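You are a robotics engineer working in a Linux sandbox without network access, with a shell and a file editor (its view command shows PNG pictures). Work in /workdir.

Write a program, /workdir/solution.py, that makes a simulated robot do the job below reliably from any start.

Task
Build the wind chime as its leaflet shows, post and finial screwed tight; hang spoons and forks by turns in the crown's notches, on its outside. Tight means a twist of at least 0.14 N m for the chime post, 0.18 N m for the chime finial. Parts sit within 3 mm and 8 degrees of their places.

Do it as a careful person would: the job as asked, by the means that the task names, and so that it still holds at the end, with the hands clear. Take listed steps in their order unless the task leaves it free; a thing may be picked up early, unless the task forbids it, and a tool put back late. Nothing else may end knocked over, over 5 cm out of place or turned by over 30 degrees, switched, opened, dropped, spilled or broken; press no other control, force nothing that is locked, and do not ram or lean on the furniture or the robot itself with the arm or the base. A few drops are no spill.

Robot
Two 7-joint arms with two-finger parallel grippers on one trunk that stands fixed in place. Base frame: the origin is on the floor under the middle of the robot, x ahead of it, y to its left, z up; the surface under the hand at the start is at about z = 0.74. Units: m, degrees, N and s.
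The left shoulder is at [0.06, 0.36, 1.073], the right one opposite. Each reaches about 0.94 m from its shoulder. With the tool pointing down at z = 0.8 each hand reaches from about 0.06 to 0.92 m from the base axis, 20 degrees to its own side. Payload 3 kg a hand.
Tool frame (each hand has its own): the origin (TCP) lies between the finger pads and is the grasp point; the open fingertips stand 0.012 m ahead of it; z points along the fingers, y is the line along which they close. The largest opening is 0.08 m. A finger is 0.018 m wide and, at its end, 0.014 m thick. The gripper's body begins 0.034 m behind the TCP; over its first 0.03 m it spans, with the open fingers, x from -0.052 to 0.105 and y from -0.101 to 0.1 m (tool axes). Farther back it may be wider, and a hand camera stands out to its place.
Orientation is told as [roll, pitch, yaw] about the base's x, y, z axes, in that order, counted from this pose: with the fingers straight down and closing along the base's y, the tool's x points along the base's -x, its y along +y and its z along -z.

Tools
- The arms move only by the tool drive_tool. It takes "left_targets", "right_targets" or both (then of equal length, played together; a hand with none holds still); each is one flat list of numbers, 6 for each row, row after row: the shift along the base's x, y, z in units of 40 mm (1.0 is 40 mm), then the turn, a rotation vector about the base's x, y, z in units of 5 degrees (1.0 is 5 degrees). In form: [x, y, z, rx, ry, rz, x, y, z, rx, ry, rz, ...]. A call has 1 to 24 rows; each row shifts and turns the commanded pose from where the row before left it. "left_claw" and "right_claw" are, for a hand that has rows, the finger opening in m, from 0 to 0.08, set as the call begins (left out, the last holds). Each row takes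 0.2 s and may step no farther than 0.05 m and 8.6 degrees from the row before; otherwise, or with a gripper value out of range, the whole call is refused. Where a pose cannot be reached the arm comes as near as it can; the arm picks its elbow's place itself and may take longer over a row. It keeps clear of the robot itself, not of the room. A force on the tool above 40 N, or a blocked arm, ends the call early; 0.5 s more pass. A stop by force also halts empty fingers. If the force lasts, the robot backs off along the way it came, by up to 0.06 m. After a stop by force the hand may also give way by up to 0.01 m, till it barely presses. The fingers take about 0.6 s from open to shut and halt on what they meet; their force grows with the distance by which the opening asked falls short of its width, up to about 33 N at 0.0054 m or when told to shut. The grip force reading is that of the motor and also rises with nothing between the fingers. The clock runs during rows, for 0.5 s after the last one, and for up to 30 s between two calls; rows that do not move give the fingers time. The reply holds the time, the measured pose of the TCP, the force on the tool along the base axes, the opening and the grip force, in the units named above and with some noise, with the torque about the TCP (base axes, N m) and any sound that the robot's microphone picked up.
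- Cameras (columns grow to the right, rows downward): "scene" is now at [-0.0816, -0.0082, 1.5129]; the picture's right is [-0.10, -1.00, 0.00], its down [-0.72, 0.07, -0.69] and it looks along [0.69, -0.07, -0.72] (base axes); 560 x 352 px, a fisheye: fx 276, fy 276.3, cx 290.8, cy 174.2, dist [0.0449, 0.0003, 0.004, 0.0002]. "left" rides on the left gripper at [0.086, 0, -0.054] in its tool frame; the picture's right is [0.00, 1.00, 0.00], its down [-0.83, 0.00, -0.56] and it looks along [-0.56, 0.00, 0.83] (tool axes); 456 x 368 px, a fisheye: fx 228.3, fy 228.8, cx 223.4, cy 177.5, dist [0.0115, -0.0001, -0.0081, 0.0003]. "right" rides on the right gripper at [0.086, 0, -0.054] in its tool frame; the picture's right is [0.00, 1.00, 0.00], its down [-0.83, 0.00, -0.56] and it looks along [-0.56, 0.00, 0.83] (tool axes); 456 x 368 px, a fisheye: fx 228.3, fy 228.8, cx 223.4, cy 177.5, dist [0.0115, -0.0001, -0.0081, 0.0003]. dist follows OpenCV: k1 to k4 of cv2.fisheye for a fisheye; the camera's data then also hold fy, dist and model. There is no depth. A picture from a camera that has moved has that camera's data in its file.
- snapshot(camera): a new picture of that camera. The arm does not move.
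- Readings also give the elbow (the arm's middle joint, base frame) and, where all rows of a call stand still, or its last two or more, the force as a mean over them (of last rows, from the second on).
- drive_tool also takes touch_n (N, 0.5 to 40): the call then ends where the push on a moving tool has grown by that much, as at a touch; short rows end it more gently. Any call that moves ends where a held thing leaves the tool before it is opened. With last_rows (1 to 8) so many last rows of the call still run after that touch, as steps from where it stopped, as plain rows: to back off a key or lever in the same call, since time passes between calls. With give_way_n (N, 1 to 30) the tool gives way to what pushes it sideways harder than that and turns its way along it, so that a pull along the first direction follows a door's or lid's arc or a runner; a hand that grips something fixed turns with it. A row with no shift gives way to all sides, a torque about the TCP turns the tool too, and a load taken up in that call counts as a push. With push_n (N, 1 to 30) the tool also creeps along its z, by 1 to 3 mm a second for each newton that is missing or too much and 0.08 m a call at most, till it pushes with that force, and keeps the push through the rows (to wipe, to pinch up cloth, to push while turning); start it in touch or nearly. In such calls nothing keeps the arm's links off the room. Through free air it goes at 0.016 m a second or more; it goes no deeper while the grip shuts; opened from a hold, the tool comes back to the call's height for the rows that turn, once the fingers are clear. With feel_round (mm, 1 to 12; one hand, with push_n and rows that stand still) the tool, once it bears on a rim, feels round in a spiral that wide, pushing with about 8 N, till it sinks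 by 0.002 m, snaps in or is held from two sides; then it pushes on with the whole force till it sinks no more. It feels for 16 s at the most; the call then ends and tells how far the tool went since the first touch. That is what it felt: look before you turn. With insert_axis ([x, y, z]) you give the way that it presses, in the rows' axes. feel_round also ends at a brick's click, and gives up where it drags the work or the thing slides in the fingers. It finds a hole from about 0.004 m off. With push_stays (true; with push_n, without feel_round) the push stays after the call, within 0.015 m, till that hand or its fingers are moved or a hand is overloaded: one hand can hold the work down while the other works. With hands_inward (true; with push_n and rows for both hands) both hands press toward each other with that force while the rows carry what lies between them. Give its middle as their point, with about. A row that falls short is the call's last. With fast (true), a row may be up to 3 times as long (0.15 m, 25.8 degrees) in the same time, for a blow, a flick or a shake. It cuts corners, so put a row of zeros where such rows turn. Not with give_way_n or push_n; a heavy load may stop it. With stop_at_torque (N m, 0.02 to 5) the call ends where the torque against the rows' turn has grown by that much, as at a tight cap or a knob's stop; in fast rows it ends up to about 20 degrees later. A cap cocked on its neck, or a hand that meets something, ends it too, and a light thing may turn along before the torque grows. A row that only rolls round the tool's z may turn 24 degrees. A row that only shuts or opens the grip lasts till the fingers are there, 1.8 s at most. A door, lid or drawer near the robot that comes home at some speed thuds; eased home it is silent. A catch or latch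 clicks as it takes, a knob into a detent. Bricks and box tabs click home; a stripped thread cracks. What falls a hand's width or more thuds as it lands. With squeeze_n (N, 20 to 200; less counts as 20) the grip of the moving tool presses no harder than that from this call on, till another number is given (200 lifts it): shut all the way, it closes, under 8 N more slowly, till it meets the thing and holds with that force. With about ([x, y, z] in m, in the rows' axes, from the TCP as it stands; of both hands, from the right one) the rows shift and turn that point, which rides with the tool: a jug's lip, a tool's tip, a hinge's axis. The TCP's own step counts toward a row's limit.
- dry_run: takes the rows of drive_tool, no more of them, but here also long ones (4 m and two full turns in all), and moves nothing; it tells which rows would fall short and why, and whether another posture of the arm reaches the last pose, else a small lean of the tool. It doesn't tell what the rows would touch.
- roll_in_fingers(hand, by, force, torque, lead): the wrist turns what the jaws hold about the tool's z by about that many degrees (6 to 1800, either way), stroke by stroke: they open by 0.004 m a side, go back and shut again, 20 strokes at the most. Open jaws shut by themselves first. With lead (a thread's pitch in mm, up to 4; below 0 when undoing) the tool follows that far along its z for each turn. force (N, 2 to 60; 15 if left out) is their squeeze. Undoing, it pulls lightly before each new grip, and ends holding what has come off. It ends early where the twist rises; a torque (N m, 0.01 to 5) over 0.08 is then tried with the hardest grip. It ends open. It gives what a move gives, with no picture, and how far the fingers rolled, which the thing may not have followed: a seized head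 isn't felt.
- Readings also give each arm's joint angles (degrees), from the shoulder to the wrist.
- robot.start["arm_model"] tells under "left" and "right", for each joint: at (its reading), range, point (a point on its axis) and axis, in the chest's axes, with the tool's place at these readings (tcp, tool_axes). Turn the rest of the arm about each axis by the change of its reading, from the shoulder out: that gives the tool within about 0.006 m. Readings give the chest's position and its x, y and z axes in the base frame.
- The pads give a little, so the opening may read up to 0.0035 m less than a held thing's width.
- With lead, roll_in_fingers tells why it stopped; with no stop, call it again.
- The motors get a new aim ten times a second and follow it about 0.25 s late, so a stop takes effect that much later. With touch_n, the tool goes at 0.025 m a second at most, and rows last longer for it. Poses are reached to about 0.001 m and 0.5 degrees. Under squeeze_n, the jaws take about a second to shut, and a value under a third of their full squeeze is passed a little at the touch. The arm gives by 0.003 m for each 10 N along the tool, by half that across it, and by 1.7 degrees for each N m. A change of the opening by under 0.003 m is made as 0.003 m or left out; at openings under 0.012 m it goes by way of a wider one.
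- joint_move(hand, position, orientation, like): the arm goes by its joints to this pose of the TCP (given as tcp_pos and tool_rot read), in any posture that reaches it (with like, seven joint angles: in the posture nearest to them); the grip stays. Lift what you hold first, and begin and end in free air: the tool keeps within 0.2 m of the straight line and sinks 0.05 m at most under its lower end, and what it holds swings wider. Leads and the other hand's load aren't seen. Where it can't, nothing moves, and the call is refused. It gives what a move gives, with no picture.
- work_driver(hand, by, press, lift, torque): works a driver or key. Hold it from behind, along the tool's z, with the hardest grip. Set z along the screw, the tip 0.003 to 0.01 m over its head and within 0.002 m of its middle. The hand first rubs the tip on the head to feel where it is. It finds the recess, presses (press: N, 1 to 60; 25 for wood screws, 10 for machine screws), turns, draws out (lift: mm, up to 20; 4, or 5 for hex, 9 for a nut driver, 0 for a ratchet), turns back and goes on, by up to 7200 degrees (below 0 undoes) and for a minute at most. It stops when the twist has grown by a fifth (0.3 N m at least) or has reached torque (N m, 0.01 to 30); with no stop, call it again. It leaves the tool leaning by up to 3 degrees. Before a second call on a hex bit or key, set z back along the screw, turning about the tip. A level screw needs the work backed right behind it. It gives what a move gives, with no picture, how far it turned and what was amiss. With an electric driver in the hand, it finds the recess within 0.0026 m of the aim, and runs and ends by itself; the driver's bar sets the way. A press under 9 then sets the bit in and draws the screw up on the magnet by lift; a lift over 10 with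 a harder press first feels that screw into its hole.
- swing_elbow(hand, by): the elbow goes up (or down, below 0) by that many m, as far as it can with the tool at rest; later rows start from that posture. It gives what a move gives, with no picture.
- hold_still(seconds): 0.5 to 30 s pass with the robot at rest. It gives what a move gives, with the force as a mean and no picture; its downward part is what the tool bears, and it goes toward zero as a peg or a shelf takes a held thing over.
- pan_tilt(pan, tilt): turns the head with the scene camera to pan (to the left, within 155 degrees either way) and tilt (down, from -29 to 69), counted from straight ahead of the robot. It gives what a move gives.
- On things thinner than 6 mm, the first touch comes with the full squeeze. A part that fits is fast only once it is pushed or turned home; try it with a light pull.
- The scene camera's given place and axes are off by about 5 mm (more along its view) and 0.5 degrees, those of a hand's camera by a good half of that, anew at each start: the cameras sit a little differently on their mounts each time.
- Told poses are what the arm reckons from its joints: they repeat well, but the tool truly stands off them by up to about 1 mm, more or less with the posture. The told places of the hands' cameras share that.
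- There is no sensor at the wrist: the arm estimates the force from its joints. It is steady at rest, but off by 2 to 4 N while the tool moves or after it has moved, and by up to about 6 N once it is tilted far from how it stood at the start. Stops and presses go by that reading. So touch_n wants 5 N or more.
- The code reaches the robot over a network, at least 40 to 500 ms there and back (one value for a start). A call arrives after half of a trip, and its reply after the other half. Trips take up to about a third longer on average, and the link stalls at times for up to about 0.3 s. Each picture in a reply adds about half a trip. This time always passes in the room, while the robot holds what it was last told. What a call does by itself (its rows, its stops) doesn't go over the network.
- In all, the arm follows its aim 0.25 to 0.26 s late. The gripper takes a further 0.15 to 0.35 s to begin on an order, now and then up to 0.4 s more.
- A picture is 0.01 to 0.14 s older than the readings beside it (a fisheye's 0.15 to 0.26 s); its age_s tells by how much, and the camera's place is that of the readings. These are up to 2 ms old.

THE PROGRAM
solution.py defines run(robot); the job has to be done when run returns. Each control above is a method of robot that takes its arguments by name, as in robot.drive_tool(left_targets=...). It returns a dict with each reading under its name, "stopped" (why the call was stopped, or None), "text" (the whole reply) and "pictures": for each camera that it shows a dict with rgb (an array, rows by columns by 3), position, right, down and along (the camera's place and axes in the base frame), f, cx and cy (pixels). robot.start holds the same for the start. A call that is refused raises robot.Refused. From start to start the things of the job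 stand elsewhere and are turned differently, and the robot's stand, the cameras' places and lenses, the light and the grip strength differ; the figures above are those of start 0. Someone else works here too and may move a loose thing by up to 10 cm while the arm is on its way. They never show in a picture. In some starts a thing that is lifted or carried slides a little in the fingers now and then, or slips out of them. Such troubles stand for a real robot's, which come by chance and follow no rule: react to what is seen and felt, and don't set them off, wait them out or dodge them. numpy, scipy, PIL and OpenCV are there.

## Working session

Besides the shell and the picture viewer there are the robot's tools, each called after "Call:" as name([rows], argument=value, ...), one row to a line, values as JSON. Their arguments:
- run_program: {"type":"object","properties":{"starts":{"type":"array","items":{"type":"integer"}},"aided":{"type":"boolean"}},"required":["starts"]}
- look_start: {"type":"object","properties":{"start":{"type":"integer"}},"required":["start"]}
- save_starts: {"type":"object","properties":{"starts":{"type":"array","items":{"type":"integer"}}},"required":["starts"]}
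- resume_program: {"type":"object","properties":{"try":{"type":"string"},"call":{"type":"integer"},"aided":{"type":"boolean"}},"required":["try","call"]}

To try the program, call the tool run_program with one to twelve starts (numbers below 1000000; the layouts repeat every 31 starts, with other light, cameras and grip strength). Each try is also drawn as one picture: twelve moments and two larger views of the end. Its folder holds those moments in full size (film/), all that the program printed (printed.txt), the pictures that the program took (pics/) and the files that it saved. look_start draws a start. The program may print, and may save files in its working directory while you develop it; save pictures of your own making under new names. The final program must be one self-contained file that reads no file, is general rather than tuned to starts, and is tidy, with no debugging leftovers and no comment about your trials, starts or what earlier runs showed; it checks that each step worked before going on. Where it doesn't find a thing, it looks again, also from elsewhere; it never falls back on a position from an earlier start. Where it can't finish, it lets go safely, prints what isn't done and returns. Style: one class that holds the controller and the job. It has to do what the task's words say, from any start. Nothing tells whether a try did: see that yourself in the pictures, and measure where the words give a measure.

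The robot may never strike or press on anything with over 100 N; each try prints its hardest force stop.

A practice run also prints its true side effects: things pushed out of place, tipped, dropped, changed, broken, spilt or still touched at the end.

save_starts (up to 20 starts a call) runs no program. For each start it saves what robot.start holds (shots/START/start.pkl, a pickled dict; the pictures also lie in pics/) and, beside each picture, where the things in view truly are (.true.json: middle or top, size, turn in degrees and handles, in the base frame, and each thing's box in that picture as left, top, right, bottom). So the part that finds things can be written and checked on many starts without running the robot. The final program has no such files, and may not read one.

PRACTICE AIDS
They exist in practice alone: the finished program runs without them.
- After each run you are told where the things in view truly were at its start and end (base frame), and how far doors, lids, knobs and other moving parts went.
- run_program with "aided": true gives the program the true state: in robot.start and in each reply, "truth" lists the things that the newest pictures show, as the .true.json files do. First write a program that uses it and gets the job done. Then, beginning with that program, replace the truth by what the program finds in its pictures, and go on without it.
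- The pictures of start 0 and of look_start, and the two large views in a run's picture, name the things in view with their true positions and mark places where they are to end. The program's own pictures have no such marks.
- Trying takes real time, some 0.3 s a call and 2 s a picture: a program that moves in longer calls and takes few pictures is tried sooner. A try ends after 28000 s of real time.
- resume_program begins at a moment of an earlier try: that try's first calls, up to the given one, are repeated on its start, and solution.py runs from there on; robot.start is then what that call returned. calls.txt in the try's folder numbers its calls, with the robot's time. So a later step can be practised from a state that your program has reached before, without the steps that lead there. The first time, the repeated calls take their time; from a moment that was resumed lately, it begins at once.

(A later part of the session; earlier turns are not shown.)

```bash
cd /workdir; wc -l src/*; cat src/e_robot.py
```

```text
   52 src/a_head.py
  331 src/b_see.py
   95 src/c_shapes.py
  108 src/d_room.py
  382 src/e_robot.py
  609 src/f_job.py
 1577 total


# ---------------------------------------------------------------- the controller

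SIDE = {"left": 1, "right": -1}
SURVEY = {"left": [(0.50, 0.33, 1.02, 0, 0), (0.50, 0.10, 1.0, 0, 0), (0.62, 0.2, 1.04, 0, -25)],
          "right": [(0.48, -0.4, 1.0, 0, 0), (0.64, -0.36, 1.04, 0, -25), (0.48, -0.2, 1.0, 0, 0)]}
WORK_AREA = (0.48, -0.6), (0.97, 0.55)
HOMES = {"board": ((0.55, -0.1), (0.95, 0.5)), "rack": ((0.55, -0.6), (0.95, -0.1))}
# What each hand has to find, what it first takes its bearings from, and its turned views as (yaw, y).
LOOKOUT = {"left": (["board", "crown", "foot", "tube", "disc", "bead 1", "bead 2", "post", "dome", "finial"],
                    ["board", "crown", "foot", "tube"], [(-60, 0.34), (60, 0.05)]),
           "right": (["rack"], ["foot", "rack"], [(60, -0.37), (-60, -0.12)])}


class WindChime:
    def __init__(self, robot):
        self.robot = robot
        self.reading = robot.start
        self.shoulder, self.mount, self.cloth, self.views = {}, {}, {}, {}
        for hand in SIDE:
            picture, (tcp, tool) = robot.start["pictures"][hand], self.pose(hand)
            axes = np.array([picture[key] for key in ("right", "down", "along")]) @ tool
            self.mount[hand] = [(picture["position"] - tcp) @ tool, Rotation.from_matrix(axes).as_matrix()]
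            self.shoulder[hand] = np.add(robot.start["chest position"], robot.start["arm_model"][hand]["point"][1])
        self.things = {}  # by name, in the base frame
        self.held = {}  # by hand, in the tool frame
        self.built = []  # the names of what sits on the foot
        self.racked = list(SLOTS)  # the names of what hangs in the rack
        self.lost = []  # the hands and names of what has slipped and is yet to be found
        self.vacated = []  # places and radii where the first pictures show things that may be moved
        self.notches = {}  # for each spoon and fork, the yaw at which the right hand hooks it on
        self.studied = []  # the hands whose cameras are closely calibrated
        self.wall = min(self.pose("right")[0][1] - 0.11, -0.53)  # how far to the right the room is known to be free

    # ------------------------------------------------------------ moving

    def pose(self, hand):
        tool = Rotation.from_euler("xyz", self.reading[hand + "_tool_rot"], degrees=True).as_matrix()
        return np.array(self.reading[hand + "_tcp_pos"]), tool @ FINGERS_DOWN

    def outward(self, hand, place):
        return bearing(place - self.shoulder[hand])

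    def attitude(self, hand):
        """The hand's yaw, counted on as far as its wrist is wound, and its lean."""
        tcp, tool = self.pose(hand)
        forearm, bend, wrist = self.reading[hand + "_joint angles"][4:]
        wound = self.outward(hand, tcp) + SIDE[hand] * (wrist + forearm * np.cos(np.radians(bend)))
        yaw = wound + wrap(bearing(tool[:, 1]) - 90 - wound)
        return np.array([yaw, np.degrees(np.arctan2(tool[:, 2] @ heading(yaw), -tool[2, 2]))])

    def width(self, hand):
        return self.reading[hand + "_width"]

    def drive(self, hand, rows, width=None, **options):
        """Plays rows of shifts (m) and turns (degrees); tells whether they ran to their end without a touch."""
        goal = self.pose(hand)[0] + np.sum(rows, axis=0)[:3]
        rows = np.array(rows) / [0.04, 0.04, 0.04, 5, 5, 5]
        if width is not None and hand not in self.held:
            options[hand + "_claw"] = width
        for first in range(0, len(rows), 24):
            options[hand + "_targets"] = rows[first:first + 24].ravel().tolist()
            self.reading = self.robot.drive_tool(**options)
            if hand in self.held and not self.holds(hand, self.held[hand]["kind"]):
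                self.lost.append((hand, self.let_go(hand)))
                raise RuntimeError(f"the {self.lost[-1][1]} slipped out of the fingers")
            if "asked" in (self.reading["stopped"] or ""):
                return False
            if self.reading["stopped"]:
                raise RuntimeError(f"the {hand} hand met something")
        if np.linalg.norm(self.pose(hand)[0] - goal) > 0.012:
            raise RuntimeError(f"the {hand} arm fell short")
        return True

    def shift(self, hand, by, pace=0.01, **options):
        count = int(np.linalg.norm(by) / pace) + 1
        return self.drive(hand, [[*np.divide(by, count), 0, 0, 0]] * count + [[0] * 6], **options)

    def move(self, hand, place, attitude=None, point=np.zeros(3), pace=0.04, spin=7.0, **options):
        """Takes a point of the tool straight to a place while the hand turns to a yaw and lean."""
        (tcp, tool), first = self.pose(hand), self.attitude(hand)
        last = first if attitude is None else np.array(attitude, float)
        slant, start = rotation_vector(tool @ stance(*first).T), tcp + tool @ point
        degrees = np.linalg.norm(last - first) + np.linalg.norm(slant)
        if hand in self.held:
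            pace, spin = min(pace, 0.012), min(spin, 4)
        count = int(max(np.linalg.norm(place - start) / pace, degrees / spin)) + 1
        rows = []
        for share in np.linspace(0, 1, count + 1)[1:]:
            next_tool = turn(slant, 1 - share) @ stance(*(first + share * (last - first)))
            next_tcp = start + share * (place - start) - next_tool @ point
            rows.append([*(next_tcp - tcp), *rotation_vector(next_tool @ tool.T)])
            tcp, tool = next_tcp, next_tool
        return self.drive(hand, rows + [[0] * 6], **options)

    def settle(self, hand, place, attitude=None, point=np.zeros(3), **options):
        """Like move, and then takes out what the arm fell short."""
        if not self.move(hand, place, attitude, point, **options):
            return False
        for _ in range(3):
            tcp, tool = self.pose(hand)
            miss = place - tcp - tool @ point
            if np.hypot(np.linalg.norm(miss[:2]), miss[2] / 2) < 0.4 * MM:
                break
            self.shift(hand, 0.7 * miss)
        return np.linalg.norm(miss) < 3 * MM

    def fingers(self, hand, width):
        self.drive(hand, [[0] * 6] * 5, width)

    def rest(self, hand, seconds=1.0):
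        """Waits; gives the force and torque on the tool."""
        self.reading = self.robot.hold_still(seconds=seconds)
        return np.array(self.reading[hand + "_wrist_force"]), np.array(self.reading[hand + "_ft_torque"])

    # ------------------------------------------------------------ keeping clear

    def reaches(self, hand, place, tool, stretch=0.0):
        flange = place - 0.207 * tool[:, 2] - self.shoulder[hand]
        along = flange @ tool[:, 2]
        return np.hypot(np.sqrt(flange @ flange - along ** 2) - 0.088, along) < 0.703 + stretch

    def floor(self, points):
        """The height of the board or the table under points."""
        on_board = inside(self.things["board"], points) > -0.001 if "board" in self.things else 0
        return TABLE + 0.008 * on_board

    def obstacles(self, ignore=()):
        clouds = [surface(thing) - 0.003 * UP * (name == "board")
                  for name, thing in self.things.items() if name not in ignore]
        return np.vstack(clouds + [np.zeros((1, 3))])

    def boxes(self, hand, width):
        boxes = hand_boxes(width)
        if hand in self.held:
            points = surface(self.held[hand])
            boxes = np.vstack([boxes, [np.stack([points.min(0), points.max(0)], 1)]])
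        return boxes

    def room(self, boxes, tcp, tool, points):
        ends = corners(boxes, tcp, tool)
        free = (ends[:, 2] > self.floor(ends) + 0.0005).all() and ends[:, 1].min() > self.wall
        return gap(boxes, tcp, tool, points) if free else 0.0

    def best_grip(self, hand, places, boxes, options, ignore=()):
        """Of the (yaw, lean) options, the one with most room at the places and above them.

        Gives it with a small shift of the grasp point that keeps the fingers off the floor and off edges.
        """
        points, best = self.obstacles(ignore), (-1, None)
        for (yaw, lean), back in itertools.product(options, (0, 0.003, -0.003)):
            tool, wound = stance(yaw, lean), yaw - self.outward(hand, places[0])
            ends = corners(boxes, places[0] - back * heading(yaw), tool)
            rise = max((self.floor(ends) + 0.0015 - ends[:, 2]).max(), 0)
            offset = rise * UP - back * heading(yaw)
            cost = 1e-5 * abs(wound) + 1e-4 * abs(lean) + abs(back) + rise
            if rise > 0.0095 or not -115 < -SIDE[hand] * wound < 205 or 0.014 - cost < best[0]:
                continue
            if all(self.reaches(hand, place + h * UP, tool) for place in places for h in (0, 0.08)):
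                room = min(self.room(boxes, place + offset + h * UP, tool, points)
                           for place in places for h in (0, 0.02, 0.05, 0.09, 0.14))
                if room > 0.003 and min(room, 0.014) - cost > best[0]:
                    best = min(room, 0.014) - cost, ((yaw, lean), offset)
        return best[1]

    def all_round(self, hand, place, leans):
        return [(self.outward(hand, place) + SIDE[hand] * a, lean) for a in range(-190, 101, 10) for lean in leans]

    def ceiling(self, hand, way):
        """How high the hand gets over a waypoint (place and attitude); 0 if it is out of reach."""
        return next((z for z in np.arange(1.35, 0.75, -0.01)
                     if self.reaches(hand, at_height(way, z), stance(*way[3:]))), 0)

    def route(self, hand, place, attitude, width):
        """Waypoints that lead from above the hand to above a pose, over or round all things."""
        tcp = self.pose(hand)[0]
        first, last = np.r_[tcp, self.attitude(hand)], np.r_[place, attitude]
        boxes, points = self.boxes(hand, max(self.width(hand), width or 0)), self.obstacles()
        detours = [[first + share * (last - first) + np.r_[far * heading(bearing(place - tcp) + aside), 0, 0]]
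                   for far in (0.08, 0.18) for aside in range(0, 360, 45) for share in (0.5, 0.9, 0.1)]
        detours.sort(key=lambda via: apart(via[0], first) + apart(via[0], last))
        for margin, via in itertools.product((0.015, 0.004), [[]] + detours):
            ways = np.array([first, *via, last])
            lowest, highest = ways[:, 2].copy(), np.array([self.ceiling(hand, way) for way in ways])
            if not highest[1:-1].all():
                continue
            for level in np.arange(lowest.max(), max(highest.max(), lowest.max()) + 0.01, 0.015):
                ways[:, 2] = np.maximum(np.minimum(level, highest), lowest)
                path = ((way[:3], stance(*way[3:])) for a, b in zip(ways, ways[1:])
                        for way in np.linspace(a, b, int(np.abs((b - a) / (0.02, 0.02, 0.02, 8, 8)).max()) + 2))
                if all(self.reaches(hand, *pose, 0.012) and self.room(boxes, *pose, points) > margin for pose in path):
                    return list(ways)
        raise RuntimeError(f"the {hand} hand finds no free way")

    def travel(self, hand, place, attitude, width=None):
        """Goes to a pose over and round all things."""
        for way in self.route(hand, place, attitude, width) + [np.r_[place, attitude]]:
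            if np.any(np.abs(way - np.r_[self.pose(hand)[0], self.attitude(hand)]) > [0.002, 0.002, 0.002, 1, 1]):
                self.move(hand, way[:3], way[3:], width=width)

    def hover(self, hand, place, attitude, width=None):
        """Goes as near to a pose as it is free and within reach."""
        boxes, points, tool = self.boxes(hand, width or self.width(hand)), self.obstacles(), stance(*attitude)
        place = np.array(place, float)
        place[1] += max(self.wall + 0.005 - corners(boxes, place, tool)[:, 1].min(), 0)
        for _ in range(100):
            if not self.reaches(hand, place, tool):
                place -= 0.01 * heading(self.outward(hand, place))
            elif self.room(boxes, place, tool, points) < 0.015:
                place += 0.01 * UP
            else:
                break
        self.travel(hand, place, attitude, width)

    def askew(self, hand):
        """How far the upper arm or the forearm is twisted; that grows as the hand goes round."""
        angles = np.abs(self.reading[hand + "_joint angles"])
        return max(angles[2], angles[4] - 30)

    def park(self, hand):
        """Takes an empty hand out of the way; it goes the last bit by its joints, to get the elbow over the arm."""
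        side = SIDE[hand]
        places = [[0.42, max(0.45 * side, self.wall + 0.115), 1.05]]
        if hand in self.held or np.linalg.norm(self.pose(hand)[0] - places[0]) < 0.02:
            return
        self.travel(hand, np.array([0.5, 0.34 * side, 1.07]), (0, 0))
        if self.askew(hand) > 50:
            places.insert(0, [0.5, 0.3 * side, 1.15])
            self.move(hand, np.array(places[0]))
        for place in places:
            wound = -side * self.outward(hand, place)
            self.reading = self.robot.joint_move(hand=hand, position=place, orientation=[0, 0, 0],
                                                 like=[wound, -30, 0, 150, 0, 60, wound])

    # ------------------------------------------------------------ seeing

    def look(self, hand):
        picture = self.robot.snapshot(camera=hand)["pictures"][hand]
        return make_view(picture, *self.pose(hand), self.width(hand), self.mount[hand], self.cloth.get(hand))

    def overview(self, hand):
        self.park(hand)
        views = []
        for x, y, z, yaw, lean in SURVEY[hand]:
            self.hover(hand, (x, y, z), (yaw, lean))
            views.append(self.look(hand))
        self.cloth.setdefault(hand, np.median([view["cloth"] for view in views], axis=0))
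        return views

    def note(self, name, thing):
        """Keeps a thing's place, and with it that of whatever stands on it."""
        if name == "foot":
            for other in self.built:
                self.things[other]["place"] = self.things[other]["place"] + thing["place"] - self.things[name]["place"]
        if name == "rack":
            for other in self.racked:
                place = thing["place"] + thing["axes"] @ SLOTS[other]
                self.things[other] = dict(new_thing(other.split()[0], place), axes=thing["axes"])
        self.things[name] = thing

    def identify(self, views, name, low, high):
        """Looks for a thing between two corners, where no other is known; tells whether it is there."""
        kind, best = name.split()[0], (0.55, None)
        finder = plate_candidates if kind in ("board", "rack") else round_candidates
        others = [thing for other, thing in self.things.items()
                  if other != name and other not in self.built and thing["kind"] in GRIPS and "profile" in thing["shape"]]
        for place, yaw, score in finder(views, SHAPES[kind], low, high, 5):
            if any(apart(place, thing["place"]) < thing["shape"]["profile"][:, 0].max() + 0.008 for thing in others):
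                continue
            if finder is round_candidates:
                place = at_height(place, self.floor(place))
            for guess in guesses(kind, place, yaw):
                thing = (finial_pose(views, guess, place[2], True) if kind == "finial"
                         else refit(views, guess, 6, 1.5, *looseness(kind), reaches=(5, 4, 3, 2, 2)))
                merit = thing["support"] + 0.5 * score
                print("   cand", name, place.round(3), round(float(score), 2), round(thing["support"], 2), thing["axes"][:, 2].round(2))  # DEV
                if merit > best[0]:
                    best = merit, thing
        if best[1]:
            self.note(name, best[1])
        return best[1] is not None

    def search(self, hand, name):
        """Finds a thing anew: first round where it was, then all over the table."""
        if name in self.racked:
            name = "rack"
        if name in self.things:
            middle, views = self.things[name]["place"], []
            yaw = self.outward(hand, middle)
            for aside in (-0.06, 0.06):
                self.hover(hand, at_height(middle, 1.0) - 0.06 * heading(yaw) + aside * heading(yaw + 90), (yaw, 0))
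                views.append(self.look(hand))
            if self.identify(views, name, middle[:2] - 0.14, middle[:2] + 0.14):
                return
        for eye in sorted(SIDE, key=lambda other: other != hand):
            if eye != hand:
                self.park(hand)
            found = self.identify(self.overview(eye), name, *WORK_AREA)
            if eye != hand:
                self.park(eye)
            if found:
                return
        raise RuntimeError(f"the {name} is not to be found")

    def study_finial(self):
        """Sees from three sides, close by, how the finial rests, unless that is known."""
        for _ in range(3):
            thing, views = self.things["finial"], []
            if "views" in thing:
                return
            middle = point_of(thing, KNURL)
            for wound in (-130, -40, 50):
                yaw = self.outward("left", middle) + wound
                self.hover("left", middle + 0.045 * UP + 0.02 * heading(yaw), (yaw, 0), 0.08)
                views.append(self.look("left"))
            floors = np.unique(self.floor(middle + np.array([0.006 * heading(a) for a in range(0, 360, 45)])))
            thing = max((dict(finial_pose(views, thing, floor, True), views=views, floor=floor) for floor in floors),
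                        key=lambda other: other["support"])
            print("  finial", thing["place"], round(bearing(thing["axes"][:, 2])), round(np.degrees(np.arccos(thing["axes"][2, 2]))), thing["floor"], round(thing["support"], 2))  # DEV
            if thing["support"] > 0.5:
                self.things["finial"] = thing
            else:
                self.search("left", "finial")

    def follow(self, views, thing, reaches):
        """Fits a loose thing anew as the hand comes nearer; its support tells whether it is still there."""
        if "views" in thing:
            there = overlap([colour_window(views[-1], "brass", point_of(thing, KNURL))], thing) ** 2
            return dict(finial_pose(thing["views"] + views, thing, thing["floor"], False), support=there)
        return refit(views, thing, 3, 0.7, *looseness(thing["kind"]), reaches=reaches)

    def grounded(self, thing):
        """A thing as it was seen, but no lower than the table or the board lets it be."""
        points = surface(thing)
        return dict(thing, place=thing["place"] + max(np.min(self.floor(points)) - points[:, 2].min(), 0) * UP)

    def calibrate(self, hand, views, names):
        """Finds how the hand's camera truly sits, from things seen with the hand turned variously."""
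        names, mount = [name for name in names if name in self.things], list(self.mount[hand])
        things = [dict(self.things[name]) for name in names]
        for name, thing in zip(names, things):
            thing["place"] = at_height(thing["place"], TABLE if name == "rack" else self.floor(thing["place"]))
            thing["slack"] = slack_of(6, 0.3, 0, looseness(name)[1])
        fit(views, things, (6, 5, 4, 3, 3, 2, 2, 1.5), mount)
        print("mount", hand, (mount[0] * 1000).round(2), [round(t["support"], 2) for t in things], things[0]["place"])  # DEV
        if max((thing["support"] for thing in things), default=0) < 0.5:
            return False
        self.mount[hand] = mount
        for name, thing in zip(names, things):
            self.note(name, thing)
        return True

    def find_wall(self, views):
        """Takes the wall to stand where the cloth ends on the right."""
        grid = ground_grid((0.58, -0.9), (0.95, -0.3), 0.005) + TABLE * UP
        cloth, seen = colour_plan(views, "cloth", grid)
        self.wall = min(grid[0, np.cumsum(0.5 - cloth.sum(0) / (seen.sum(0) + 1)).argmax() + 1, 1], -0.53)
        print("wall", self.wall)  # DEV

    def survey(self):
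        """Finds all things of the job."""
        for hand in SIDE:
            self.move(hand, at_height(self.pose(hand)[0], 1.08), width=0.08)
        self.park("right")
        for hand, (names, marks, extra) in LOOKOUT.items():
            views = self.views[hand] = self.overview(hand)
            for name in marks:
                if name not in self.things:
                    self.identify(views, name, *HOMES.get(name, WORK_AREA))
            for yaw, y in extra:
                self.hover(hand, (0.66, y, 1.04), (yaw, 0))
                views.append(self.look(hand))
            self.calibrate(hand, views, marks[hand == "left":])
            for name in names:
                if name not in self.things or name == "board":
                    if not self.identify(views, name, *HOMES.get(name, WORK_AREA)):
                        self.search(hand, name)
            if hand == "right":
                self.find_wall(views)
            self.park(hand)
        self.vacated = [(self.things["foot"]["place"], 0.078), (self.things["finial"]["place"], 0.04)]
```

```bash
cd /workdir; cat src/f_job.py | head -420
```

```text
    # ------------------------------------------------------------ taking hold and letting go

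    def in_hand(self, hand):
        """The held thing in the base frame."""
        (tcp, tool), thing = self.pose(hand), self.held[hand]
        return dict(thing, place=tcp + tool @ thing["place"], axes=tool @ thing["axes"])

    def note_held(self, hand, thing):
        """Keeps how a thing lies in the hand; the fingers have centred it."""
        tcp, tool = self.pose(hand)
        held = dict(thing, place=(thing["place"] - tcp) @ tool, axes=tool.T @ thing["axes"])
        held["axes"] = turn(np.cross(held["axes"][:, 2], (0, 1, 0)), -np.degrees(held["axes"][1, 2])) @ held["axes"]
        held["place"] = (grasp_point(thing) - tcp) @ tool * (1, 0, 1) - grasp_point(held) + held["place"]
        self.held[hand] = held

    def holds(self, hand, kind):
        return abs(self.width(hand) + 0.001 - GRIPS[kind][1] * MM) < 0.0035

    def let_go(self, hand):
        """Counts the held thing among the others again; gives its name."""
        thing = self.in_hand(hand)
        thing.pop("views", None)
        del self.held[hand]
        self.things[thing["name"]] = thing
        return thing["name"]

    def release(self, hand):
        name = self.let_go(hand)
        self.fingers(hand, self.width(hand) + 0.014)
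        return name

    def close_in(self, hand, name, plan):
        """Brings the open fingers round a thing, watching it; tells whether they got there."""
        if name == "finial":
            self.study_finial()
        if self.askew(hand) > 35:
            self.park(hand)
        thing, views = self.things[name], []
        grip = plan(thing)
        if grip is None:
            return False
        self.hover(hand, grasp_point(thing) + 0.075 * UP, grip[0], 0.08)
        for rise, reaches in ((0.03, (6, 5, 4, 3, 2, 2)), (0, (4, 3, 2, 2, 1.5)), (None, (2, 1.5, 1.5))):
            views.append(self.look(hand))
            thing = self.follow(views, thing, reaches)
            print("  close", name, thing["place"].round(4), thing["axes"][:, 2].round(3), round(thing["support"], 2))  # DEV
            if thing["support"] < 0.35:
                break
            self.note(name, self.grounded(thing))
            place = grasp_point(self.things[name]) + grip[1]
            if rise is None:
                return self.settle(hand, place, pace=0.002)
            options = dict(pace=0.005, touch_n=7) if rise == 0 else {}
            if not self.move(hand, place + rise * UP, grip[0], width=opening_for(thing), **options):
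                break
        self.shift(hand, 0.04 * UP)
        return False

    def grasp(self, hand, name, plan):
        """Shuts the fingers on a thing; `plan` gives the grip for the thing as it was last seen."""
        for _ in range(3):
            if self.close_in(hand, name, plan):
                self.fingers(hand, 0)
                if self.holds(hand, self.things[name]["kind"]):
                    self.note_held(hand, dict(self.things.pop(name), name=name, lean=self.attitude(hand)[1]))
                    return
                self.fingers(hand, opening_for(self.things[name]))
                self.shift(hand, 0.04 * UP)
            self.search(hand, name)
        raise RuntimeError(f"the {name} could not be grasped")

    def check_held(self, hand):
        """Sees how the held thing has slid or pivoted in the fingers."""
        thing, (tcp, tool) = held_pose(self.look(hand), self.in_hand(hand)), self.pose(hand)
        print("  held", ((thing["place"] - self.in_hand(hand)["place"]) * 1000).round(1), rotation_vector(thing["axes"] @ self.in_hand(hand)["axes"].T).round(1), round(thing["support"], 2))  # DEV
        if thing["support"] > 0.35:
            self.held[hand] = dict(thing, place=(thing["place"] - tcp) @ tool, axes=tool.T @ thing["axes"])

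    def free_ground(self):
        """A grid on the table, and how far from each place the bare cloth reaches."""
        grid = ground_grid((0.42, -0.4), (0.96, 0.6), GRID) + TABLE * UP
        cloth, seen = colour_plan(self.views["left"] + self.views["right"], "cloth", grid)
        free = ndimage.binary_fill_holes(ndimage.median_filter(cloth > 0.3 * seen, 3))
        for place, radius in self.vacated:
            free |= np.linalg.norm(grid - place, axis=-1) < radius
        free &= (inside(self.things["board"], grid) < 0) & (inside(self.things["rack"], grid) < 0)
        return grid, ndimage.distance_transform_edt(np.pad(free, 1))[1:-1, 1:-1] * GRID

    def put_down(self, chime):
        """Sets the part in the left hand on a free patch away from the chime, fit to be taken up again."""
        held, lean = self.held["left"], self.upright(0)[1]
        if abs(lean) > 30:
            lean = wrap(lean + 90, 180)
        grid, cloth = self.free_ground()
        spots = grid[::3, ::3].reshape(-1, 3)
        free = np.min([np.maximum(cloth[::3, ::3].ravel(), inside(self.things["board"], spots)),
                       spatial.cKDTree(self.obstacles(["board"])[:, :2]).query(spots[:, :2])[0],
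                       np.linalg.norm(spots - chime, axis=1) / 2 - 0.06,
                       0.8 - np.linalg.norm((spots - self.shoulder["left"])[:, :2], axis=1)], axis=0)
        lowest = (surface(held) @ stance(0, lean).T)[:, 2].min()
        loose = [name for name in ("post", *STACK) if name not in self.built]
        for spot in spots[np.argsort(-free)[:120:3]]:
            place, options = at_height(spot, self.floor(spot) - lowest + 0.002), []
            for attitude in self.all_round("left", place, [lean])[::2]:
                tool = stance(*attitude)
                laid = dict(held, place=place + tool @ held["place"], axes=tool @ held["axes"])
                options += [attitude] * bool(stands(laid) or self.part_grip(laid, loose))
            grip = self.best_grip("left", [place], self.boxes("left", opening_for(held)), options)
            if grip:
                self.hover("left", place + 0.03 * UP, grip[0])
                self.move("left", place - 0.002 * UP, grip[0], pace=0.003, touch_n=5)
                self.release("left")
                self.shift("left", 0.04 * UP)
                return
        raise RuntimeError(f"there is no room to set down the {held['name']}")

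    def part_grip(self, thing, ignore, leans=(0,)):
        """A grip of the left hand in which a standing or lying part can be held upright."""
        options = self.all_round("left", thing["place"], leans)
        if thing["kind"] == "crown":
            options = [(yaw + wrap(bearing(thing["axes"][:, 0]) + 22.5 - yaw, 45), lean) for yaw, lean in options]
        if not stands(thing):
            options = [(bearing(thing["axes"][:, 2]) + 360 * k, -46) for k in (-1, 0, 1) if thing["axes"][2, 2] > -0.17]
        return self.best_grip("left", [grasp_point(thing)], hand_boxes(opening_for(thing)), options, ignore)

    def aside_grip(self, thing, ignore):
        """A grip of the left hand in which a part can be set down again, standing or lying level."""
        options = self.all_round("left", thing["place"], (0, 10, 20))
        if not stands(thing):
            droop = -np.degrees(np.arcsin(thing["axes"][2, 2]))
            options = [(bearing(thing["axes"][:, 2]) + 180 * k, lean) for k in range(-2, 3)
                       for lean in range(-36, 25, 6) if -40 < lean + droop * (-1) ** k < 18]
        return self.best_grip("left", [grasp_point(thing)], hand_boxes(opening_for(thing)), options, ignore)

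    def make_room(self, name, plan, chime):
        """Lays aside another part if that is in the way of a grip; tells whether the grip can be had."""
        if name == "finial":
            self.study_finial()
        thing = self.things[name]
        if plan(thing, [name]):
            return True
        for other in reversed(STACK):
            if other not in self.built and plan(thing, [name, other]):
                self.lay_aside(other, chime)
                return True
        return False

    def lay_aside(self, name, chime):
        self.grasp("left", name, lambda thing: self.aside_grip(thing, [name]))
        self.shift("left", 0.03 * UP)
        self.put_down(chime)

    # ------------------------------------------------------------ the foot

    def spot_margins(self):
        """Places on the table, and by what margin the foot could be pulled to each and built on there."""
        (grid, free), rack = self.free_ground(), self.things["rack"]
        free = free - 0.07
        way = np.linspace(self.things["foot"]["place"], grid, 12)[2:]
        way = ndimage.map_coordinates(free, np.moveaxis((way - grid[0, 0])[..., :2] / GRID, -1, 0), order=1).min(0)
        left, right = (np.linalg.norm((grid - self.shoulder[hand])[..., :2], axis=-1) for hand in SIDE)
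        beside_rack = np.linalg.norm(grid - rack["place"] - rack["axes"] @ (-0.04, 0.195, 0), axis=-1)
        margins = [2 * free, 6 * way, 0.775 - left, 0.69 - right, (beside_rack - 0.08) / 2, (-inside(rack, grid) - 0.09) / 2]
        return grid.reshape(-1, 3), np.min(margins, axis=0).ravel()

    def slide_foot(self, spot):
        """Pulls the foot by its stud toward a spot, if it can be with a finger behind the stud."""
        def plan(foot):
            start = grasp_point(foot)
            way = (at_height(spot, start[2]) - start) * (1 if across else min(1, 0.05 / apart(spot, start)))
            options = self.all_round(hand, start, (0, 10, 20, 26))
            options = [o for o in options if not across or abs(wrap(o[0] - bearing(way) - 90, 180)) < 16]
            return self.best_grip(hand, np.linspace(start, start + way, 4), hand_boxes(opening_for(foot)), options, ["foot"])

        for across, hand in itertools.product((True, False), ("right", "left")):
            if plan(self.things["foot"]):
                self.study_foot(hand)
                self.grasp(hand, "foot", plan)
                way = at_height(spot - self.in_hand(hand)["place"], 0)
                self.shift(hand, 0.002 * UP)
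                self.shift(hand, way * (1 if across else min(1, 0.05 / np.linalg.norm(way))), pace=0.008)
                self.release(hand)
                self.shift(hand, 0.07 * UP, pace=0.03)
                self.things["foot"] = new_thing("foot", at_height(self.things["foot"]["place"], TABLE))
                if not self.chime_in_place(self.look(hand), 8):
                    self.search(hand, "foot")
                self.park(hand)
                return
        raise RuntimeError("the foot's stud is out of reach")

    def chime_in_place(self, view, slack):
        """Tells whether the foot is within some millimetres of where it was, and follows it if it has shifted."""
        before = self.things["foot"]
        foot = dict(before, behind=[self.things[name] for name in self.built if name in STACK])
        foot = refit([view], foot, slack, 0.1, reaches=(slack + 3, slack + 1, 4, 3, 2, 2))
        print("  chime", ((foot["place"] - before["place"]) * 1000).round(1), round(foot["support"], 2))  # DEV
        if foot["support"] > 0.35 and apart(foot["place"], before["place"]) > 0.0025:
            self.note("foot", dict(before, place=at_height(foot["place"], before["place"][2])))
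        return foot["support"] > 0.35

    def study_foot(self, hand):
        """Calibrates a hand's camera closely on the foot, unless that is done."""
        if hand in self.studied:
            return
        foot, views = self.things["foot"]["place"], []
        for wound, lean, back in ((-70, 0, 0), (0, 0, 0), (70, 0, 0), (0, 30, 0.05)):
            yaw = self.outward(hand, foot) + wound
            self.hover(hand, foot + 0.085 * UP - back * heading(yaw), (yaw, lean), 0.08)
            views.append(self.look(hand))
        if self.calibrate(hand, views, ["foot"]):
            self.studied.append(hand)
        else:
            self.search(hand, "foot")

    def clear_way(self, spot):
        """Lays aside what is in the foot's way to a spot, and the finial if it would lie under the chime."""
        way = np.linspace(self.things["foot"]["place"], spot, 12)[:, :2]
        for name in STACK:
            points = surface(self.things[name])[:, None, :2]
            crowded = name == "finial" and apart(self.things[name]["place"], spot) < 0.18
            if crowded or np.linalg.norm(points - way, axis=-1).min() < 0.074:
                if self.make_room(name, self.aside_grip, spot):
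                    self.lay_aside(name, spot)
                self.park("left")

    def place_foot(self):
        """Brings the foot to where both hands can work all round it."""
        for _ in range(10):
            foot = self.things["foot"]["place"]
            spots, merit = self.spot_margins()
            spot = spots[merit.argmax()]
            print("spot", spot, merit.max().round(3), apart(spot, self.shoulder["right"]))  # DEV
            if merit[np.linalg.norm(spots - foot, axis=1).argmin()] < min(merit.max() - 0.012, 0.01):
                self.clear_way(spot)
                self.slide_foot(spot)
                continue
            for hand in ("right", "left"):
                self.study_foot(hand)
                self.park(hand)
            if len(self.studied) == 2 and apart(foot, self.things["foot"]["place"]) < 0.01:
                return self.clear_way(self.things["foot"]["place"])
        raise RuntimeError("the foot does not stay where it can be built on")

    # ------------------------------------------------------------ threading

    def take_part(self, name, height):
        """Lifts a part with the left hand so that it can be held upright at a height over the foot."""
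        foot = self.things["foot"]["place"]
        over = foot + (height + 0.025 + GRIPS[name.split()[0]][0] * MM) * UP
        yaw = self.outward("left", over)
        leans = [lean for lean in (0, 8, 16, 24, 28) if self.reaches("left", over, stance(yaw, lean))]

        def plan(thing, ignore=(name,)):
            return self.part_grip(thing, ignore, leans)

        if "left" not in self.held:
            for _ in range(3):
                if self.make_room(name, plan, foot):
                    break
                self.make_room(name, self.aside_grip, foot)
                self.lay_aside(name, foot)
            self.grasp("left", name, plan)
            base = self.in_hand("left")["place"]
            self.shift("left", 0.03 * UP)
            if name in ("post", "tube"):
                self.things.setdefault("peg of the " + name, new_thing("peg", base))
        yaw -= 45 * (self.upright(yaw)[1] > 35)
        self.carry_near("left", self.upright(yaw))
        self.check_held("left")
        return yaw

    def carry_near(self, hand, attitude):
        """Carries the held thing toward the chime as low as it can, so that it would not fall far."""
        tcp, foot = self.pose(hand)[0], self.things["foot"]["place"]
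        self.hover(hand, tcp + max(apart(tcp, foot) - 0.19, 0) * heading(bearing(foot - tcp)), attitude)

    def upright(self, yaw):
        """The attitude at which the part in the left hand stands upright."""
        axis = self.held["left"]["axes"][:, 2]
        return yaw, np.degrees(np.arctan2(-axis[0], -axis[2]))

    def sight_tip(self, yaw, height, length):
        """Looks at the stud or the post's tip from two sides, with the next part in the hand."""
        attitude = self.upright(yaw)
        for _ in range(3):
            foot, views = self.things["foot"], []
            shape = dict(profile=lathe((3.9, (height - length) / MM), (3.9, height / MM))) if length else foot["shape"]
            base = stance(*attitude) @ self.held["left"]["place"]
            for aside in (0.055, -0.055):
                self.hover("left", point_of(foot, height + 0.025) - base + aside * heading(yaw + 90), attitude)
                views.append(self.look("left"))
            tip = refit(views, dict(foot, shape=shape), 3, 0.7, reaches=(5, 4, 3, 2, 1.5, 1.5))
            print("  tip", tip["place"].round(4), round(tip["support"], 2))  # DEV
            if tip["support"] > 0.35:
                self.note("foot", dict(foot, place=at_height(tip["place"], foot["place"][2])))
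                self.check_held("left")
                return point_of(self.things["foot"], height)
            self.search("left", "foot")
        raise RuntimeError("the chime is not to be seen")

    def peck(self, tip, attitude, level, step):
        """Lowers the held part's bore past an edge at a level under the tip, trying places round about."""
        base, axes = self.held["left"]["place"], turn(UP, attitude[0])
        for x, y in PECKS:
            aim = tip + axes @ (x * step, y * step, 0.0045 - level)
            self.settle("left", aim, attitude if (x, y, level) == (0, 0, 0) else None, base, pace=0.006)
            self.shift("left", -0.0105 * UP, pace=0.001, touch_n=5)
            reached = self.in_hand("left")["place"]
            print("  peck", level, x, y, ((reached - tip) @ axes * 1000).round(1), self.reading["left_wrist_force"], bool(self.reading["stopped"]))  # DEV
            if tip[2] - reached[2] > level + 0.0023:
                return at_height(reached, tip[2])
            self.shift("left", (aim[2] - reached[2]) * UP)
        self.shift("left", 0.03 * UP)
        raise RuntimeError(f"the {self.held['left']['name']} does not go on")

    def thread(self, name, height, length):
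        """Puts a part's bore over the stud or the post's tip; gives the tip and the hand's attitude."""
        yaw = self.take_part(name, height)
        tip = self.sight_tip(yaw, height, length)
        attitude = self.upright(yaw)
        self.move("left", tip + 0.02 * UP, attitude, self.held["left"]["place"])
        return self.peck(tip, attitude, 0, 0.0007), attitude

    def set_on_thread(self, name, height, length):
        """Stands the post or the finial on the first turn of its thread."""
        tip = self.thread(name, height, length)[0]
        self.shift("left", (tip[2] - 0.012 - self.in_hand("left")["place"][2]) * UP, pace=0.001, touch_n=5)
        print("  sunk", (tip - self.in_hand("left")["place"]) * 1000)  # DEV
        if tip[2] - self.in_hand("left")["place"][2] > 0.0108:
            self.shift("left", 0.03 * UP)
            raise RuntimeError(f"the {name} misses its thread")
        self.release("left")
        self.shift("left", -0.05 * self.pose("left")[1][:, 2])
        self.build_in(name)

    def build_in(self, name):
        """Counts a part as sitting on its seat."""
        yaw = bearing(self.things[name]["axes"][:, 0])
        self.things[name] = new_thing(name.split()[0], point_of(self.things["foot"], SEATS[name] * MM), yaw)
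        if name not in self.built:
            self.built.append(name)

    def find_on_post(self, hand, name):
        """Looks for a part at its seat and where it may catch above; tells whether it is on the chime."""
        foot, kind = self.things["foot"], name.split()[0]
        yaw = self.outward(hand, foot["place"])
        self.hover(hand, point_of(foot, POST_TOP + 0.03) - 0.05 * heading(yaw), (yaw, 0), 0.08)
        view = self.look(hand)
        if not self.chime_in_place(view, 6):
            self.search(hand, "foot")
            raise RuntimeError("the chime has been moved")
        foot, seat = self.things["foot"], SEATS[name] * MM
        fits = [refit([view], guess, 1, 3, 0.5 * (kind == "post"), looseness(kind)[1], (5, 4, 3, 2, 2))
                for height in (seat, POST_TOP - LEDGE, POST_TOP)[:1 if kind == "post" else 3]
                for guess in guesses(kind, point_of(foot, height), 0)]
        part = max(fits, key=lambda thing: thing["support"])
        print("  seat", name, ((part["place"] - point_of(foot, seat)) * 1000).round(1), [round(t["support"], 2) for t in fits])  # DEV
        if name in self.built:
            self.built.remove(name)
        if part["support"] > 0.42:
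            self.things[name] = part
            if part["place"][2] < point_of(foot, seat)[2] + (0.012 if kind in ("post", "finial") else 0.006):
                self.build_in(name)
        return part["support"] > 0.42

    def stack_part(self, name):
        """Slides a part down the post to its seat."""
        if name in self.built:
            return
        seat = STACK[name] * MM
        tip, attitude = self.thread(name, POST_TOP, min(POST_TOP - seat, 0.06))
        self.peck(tip, attitude, LEDGE, 0.0005)
        drop = self.in_hand("left")["place"][2] - (tip[2] - POST_TOP + seat) - 0.002
        way = min(drop, self.pose("left")[0][2] - tip[2] + 0.028)
        self.shift("left", -way * UP, pace=0.004, touch_n=10)
        if drop - way > 0.06:
            self.lower_aslant(name, seat + TABLE + 0.025, attitude[0] - 75)
        else:
            self.lost.append(("left", self.release("left")))
            self.shift("left", (tip[2] + 0.03 - self.pose("left")[0][2]) * UP)
        self.find_lost()
        if name not in self.built:
            raise RuntimeError(f"the {name} is not on its seat")

    def lower_aslant(self, name, lowest, yaw):
        """Tips the hand aside of the post, round the part in its fingers, and takes that down."""
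        hand, attitude = "left", (yaw, 58)
        part = self.in_hand(hand)
        tcp, tool = self.pose(hand)
        pivot = point_of(part, min(part["shape"]["profile"][:, 1].max() - 0.004, (tcp - part["place"])[2]))
        self.lost.append((hand, self.let_go(hand)))
        self.move(hand, pivot, attitude, (pivot - tcp) @ tool, spin=3, squeeze_n=20)
        tcp, boxes = self.pose(hand)[0], hand_boxes(0.04)
        points, way = self.obstacles(["post", name]), 0
        while way < part["place"][2] - lowest and self.room(boxes, tcp - way * UP, stance(*attitude), points) > 0.008:
            way += 0.005
        self.shift(hand, -way * UP, pace=0.005, touch_n=12)
        self.fingers(hand, 0.04)
        self.shift(hand, 0.03 * UP - 0.07 * heading(yaw), pace=0.02, squeeze_n=200)

    # ------------------------------------------------------------ screwing

    def straddle(self, height):
        """Brings the open fingers down round what stands on the chime's axis at a height."""
        foot = self.things["foot"]
        attitude = self.outward("left", foot["place"]), 0
        self.travel("left", point_of(foot, height + 0.045), attitude, 0.045)
        if not self.settle("left", point_of(foot, height), attitude, pace=0.005, touch_n=7):
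            raise RuntimeError("something is in the way over the chime")

    def roll(self, name, degrees, **options):
        """Screws down what is between the fingers; gives the reason if that stopped early."""
        self.reading = self.robot.roll_in_fingers(hand="left", by=degrees, force=15, lead=1.25, **options)
        if "nothing" in (self.reading["stopped"] or ""):
            self.lost.append(("left", name))
            raise RuntimeError(f"the {name} is not between the fingers")
        return self.reading["stopped"] or ""

    def fit_post(self):
```

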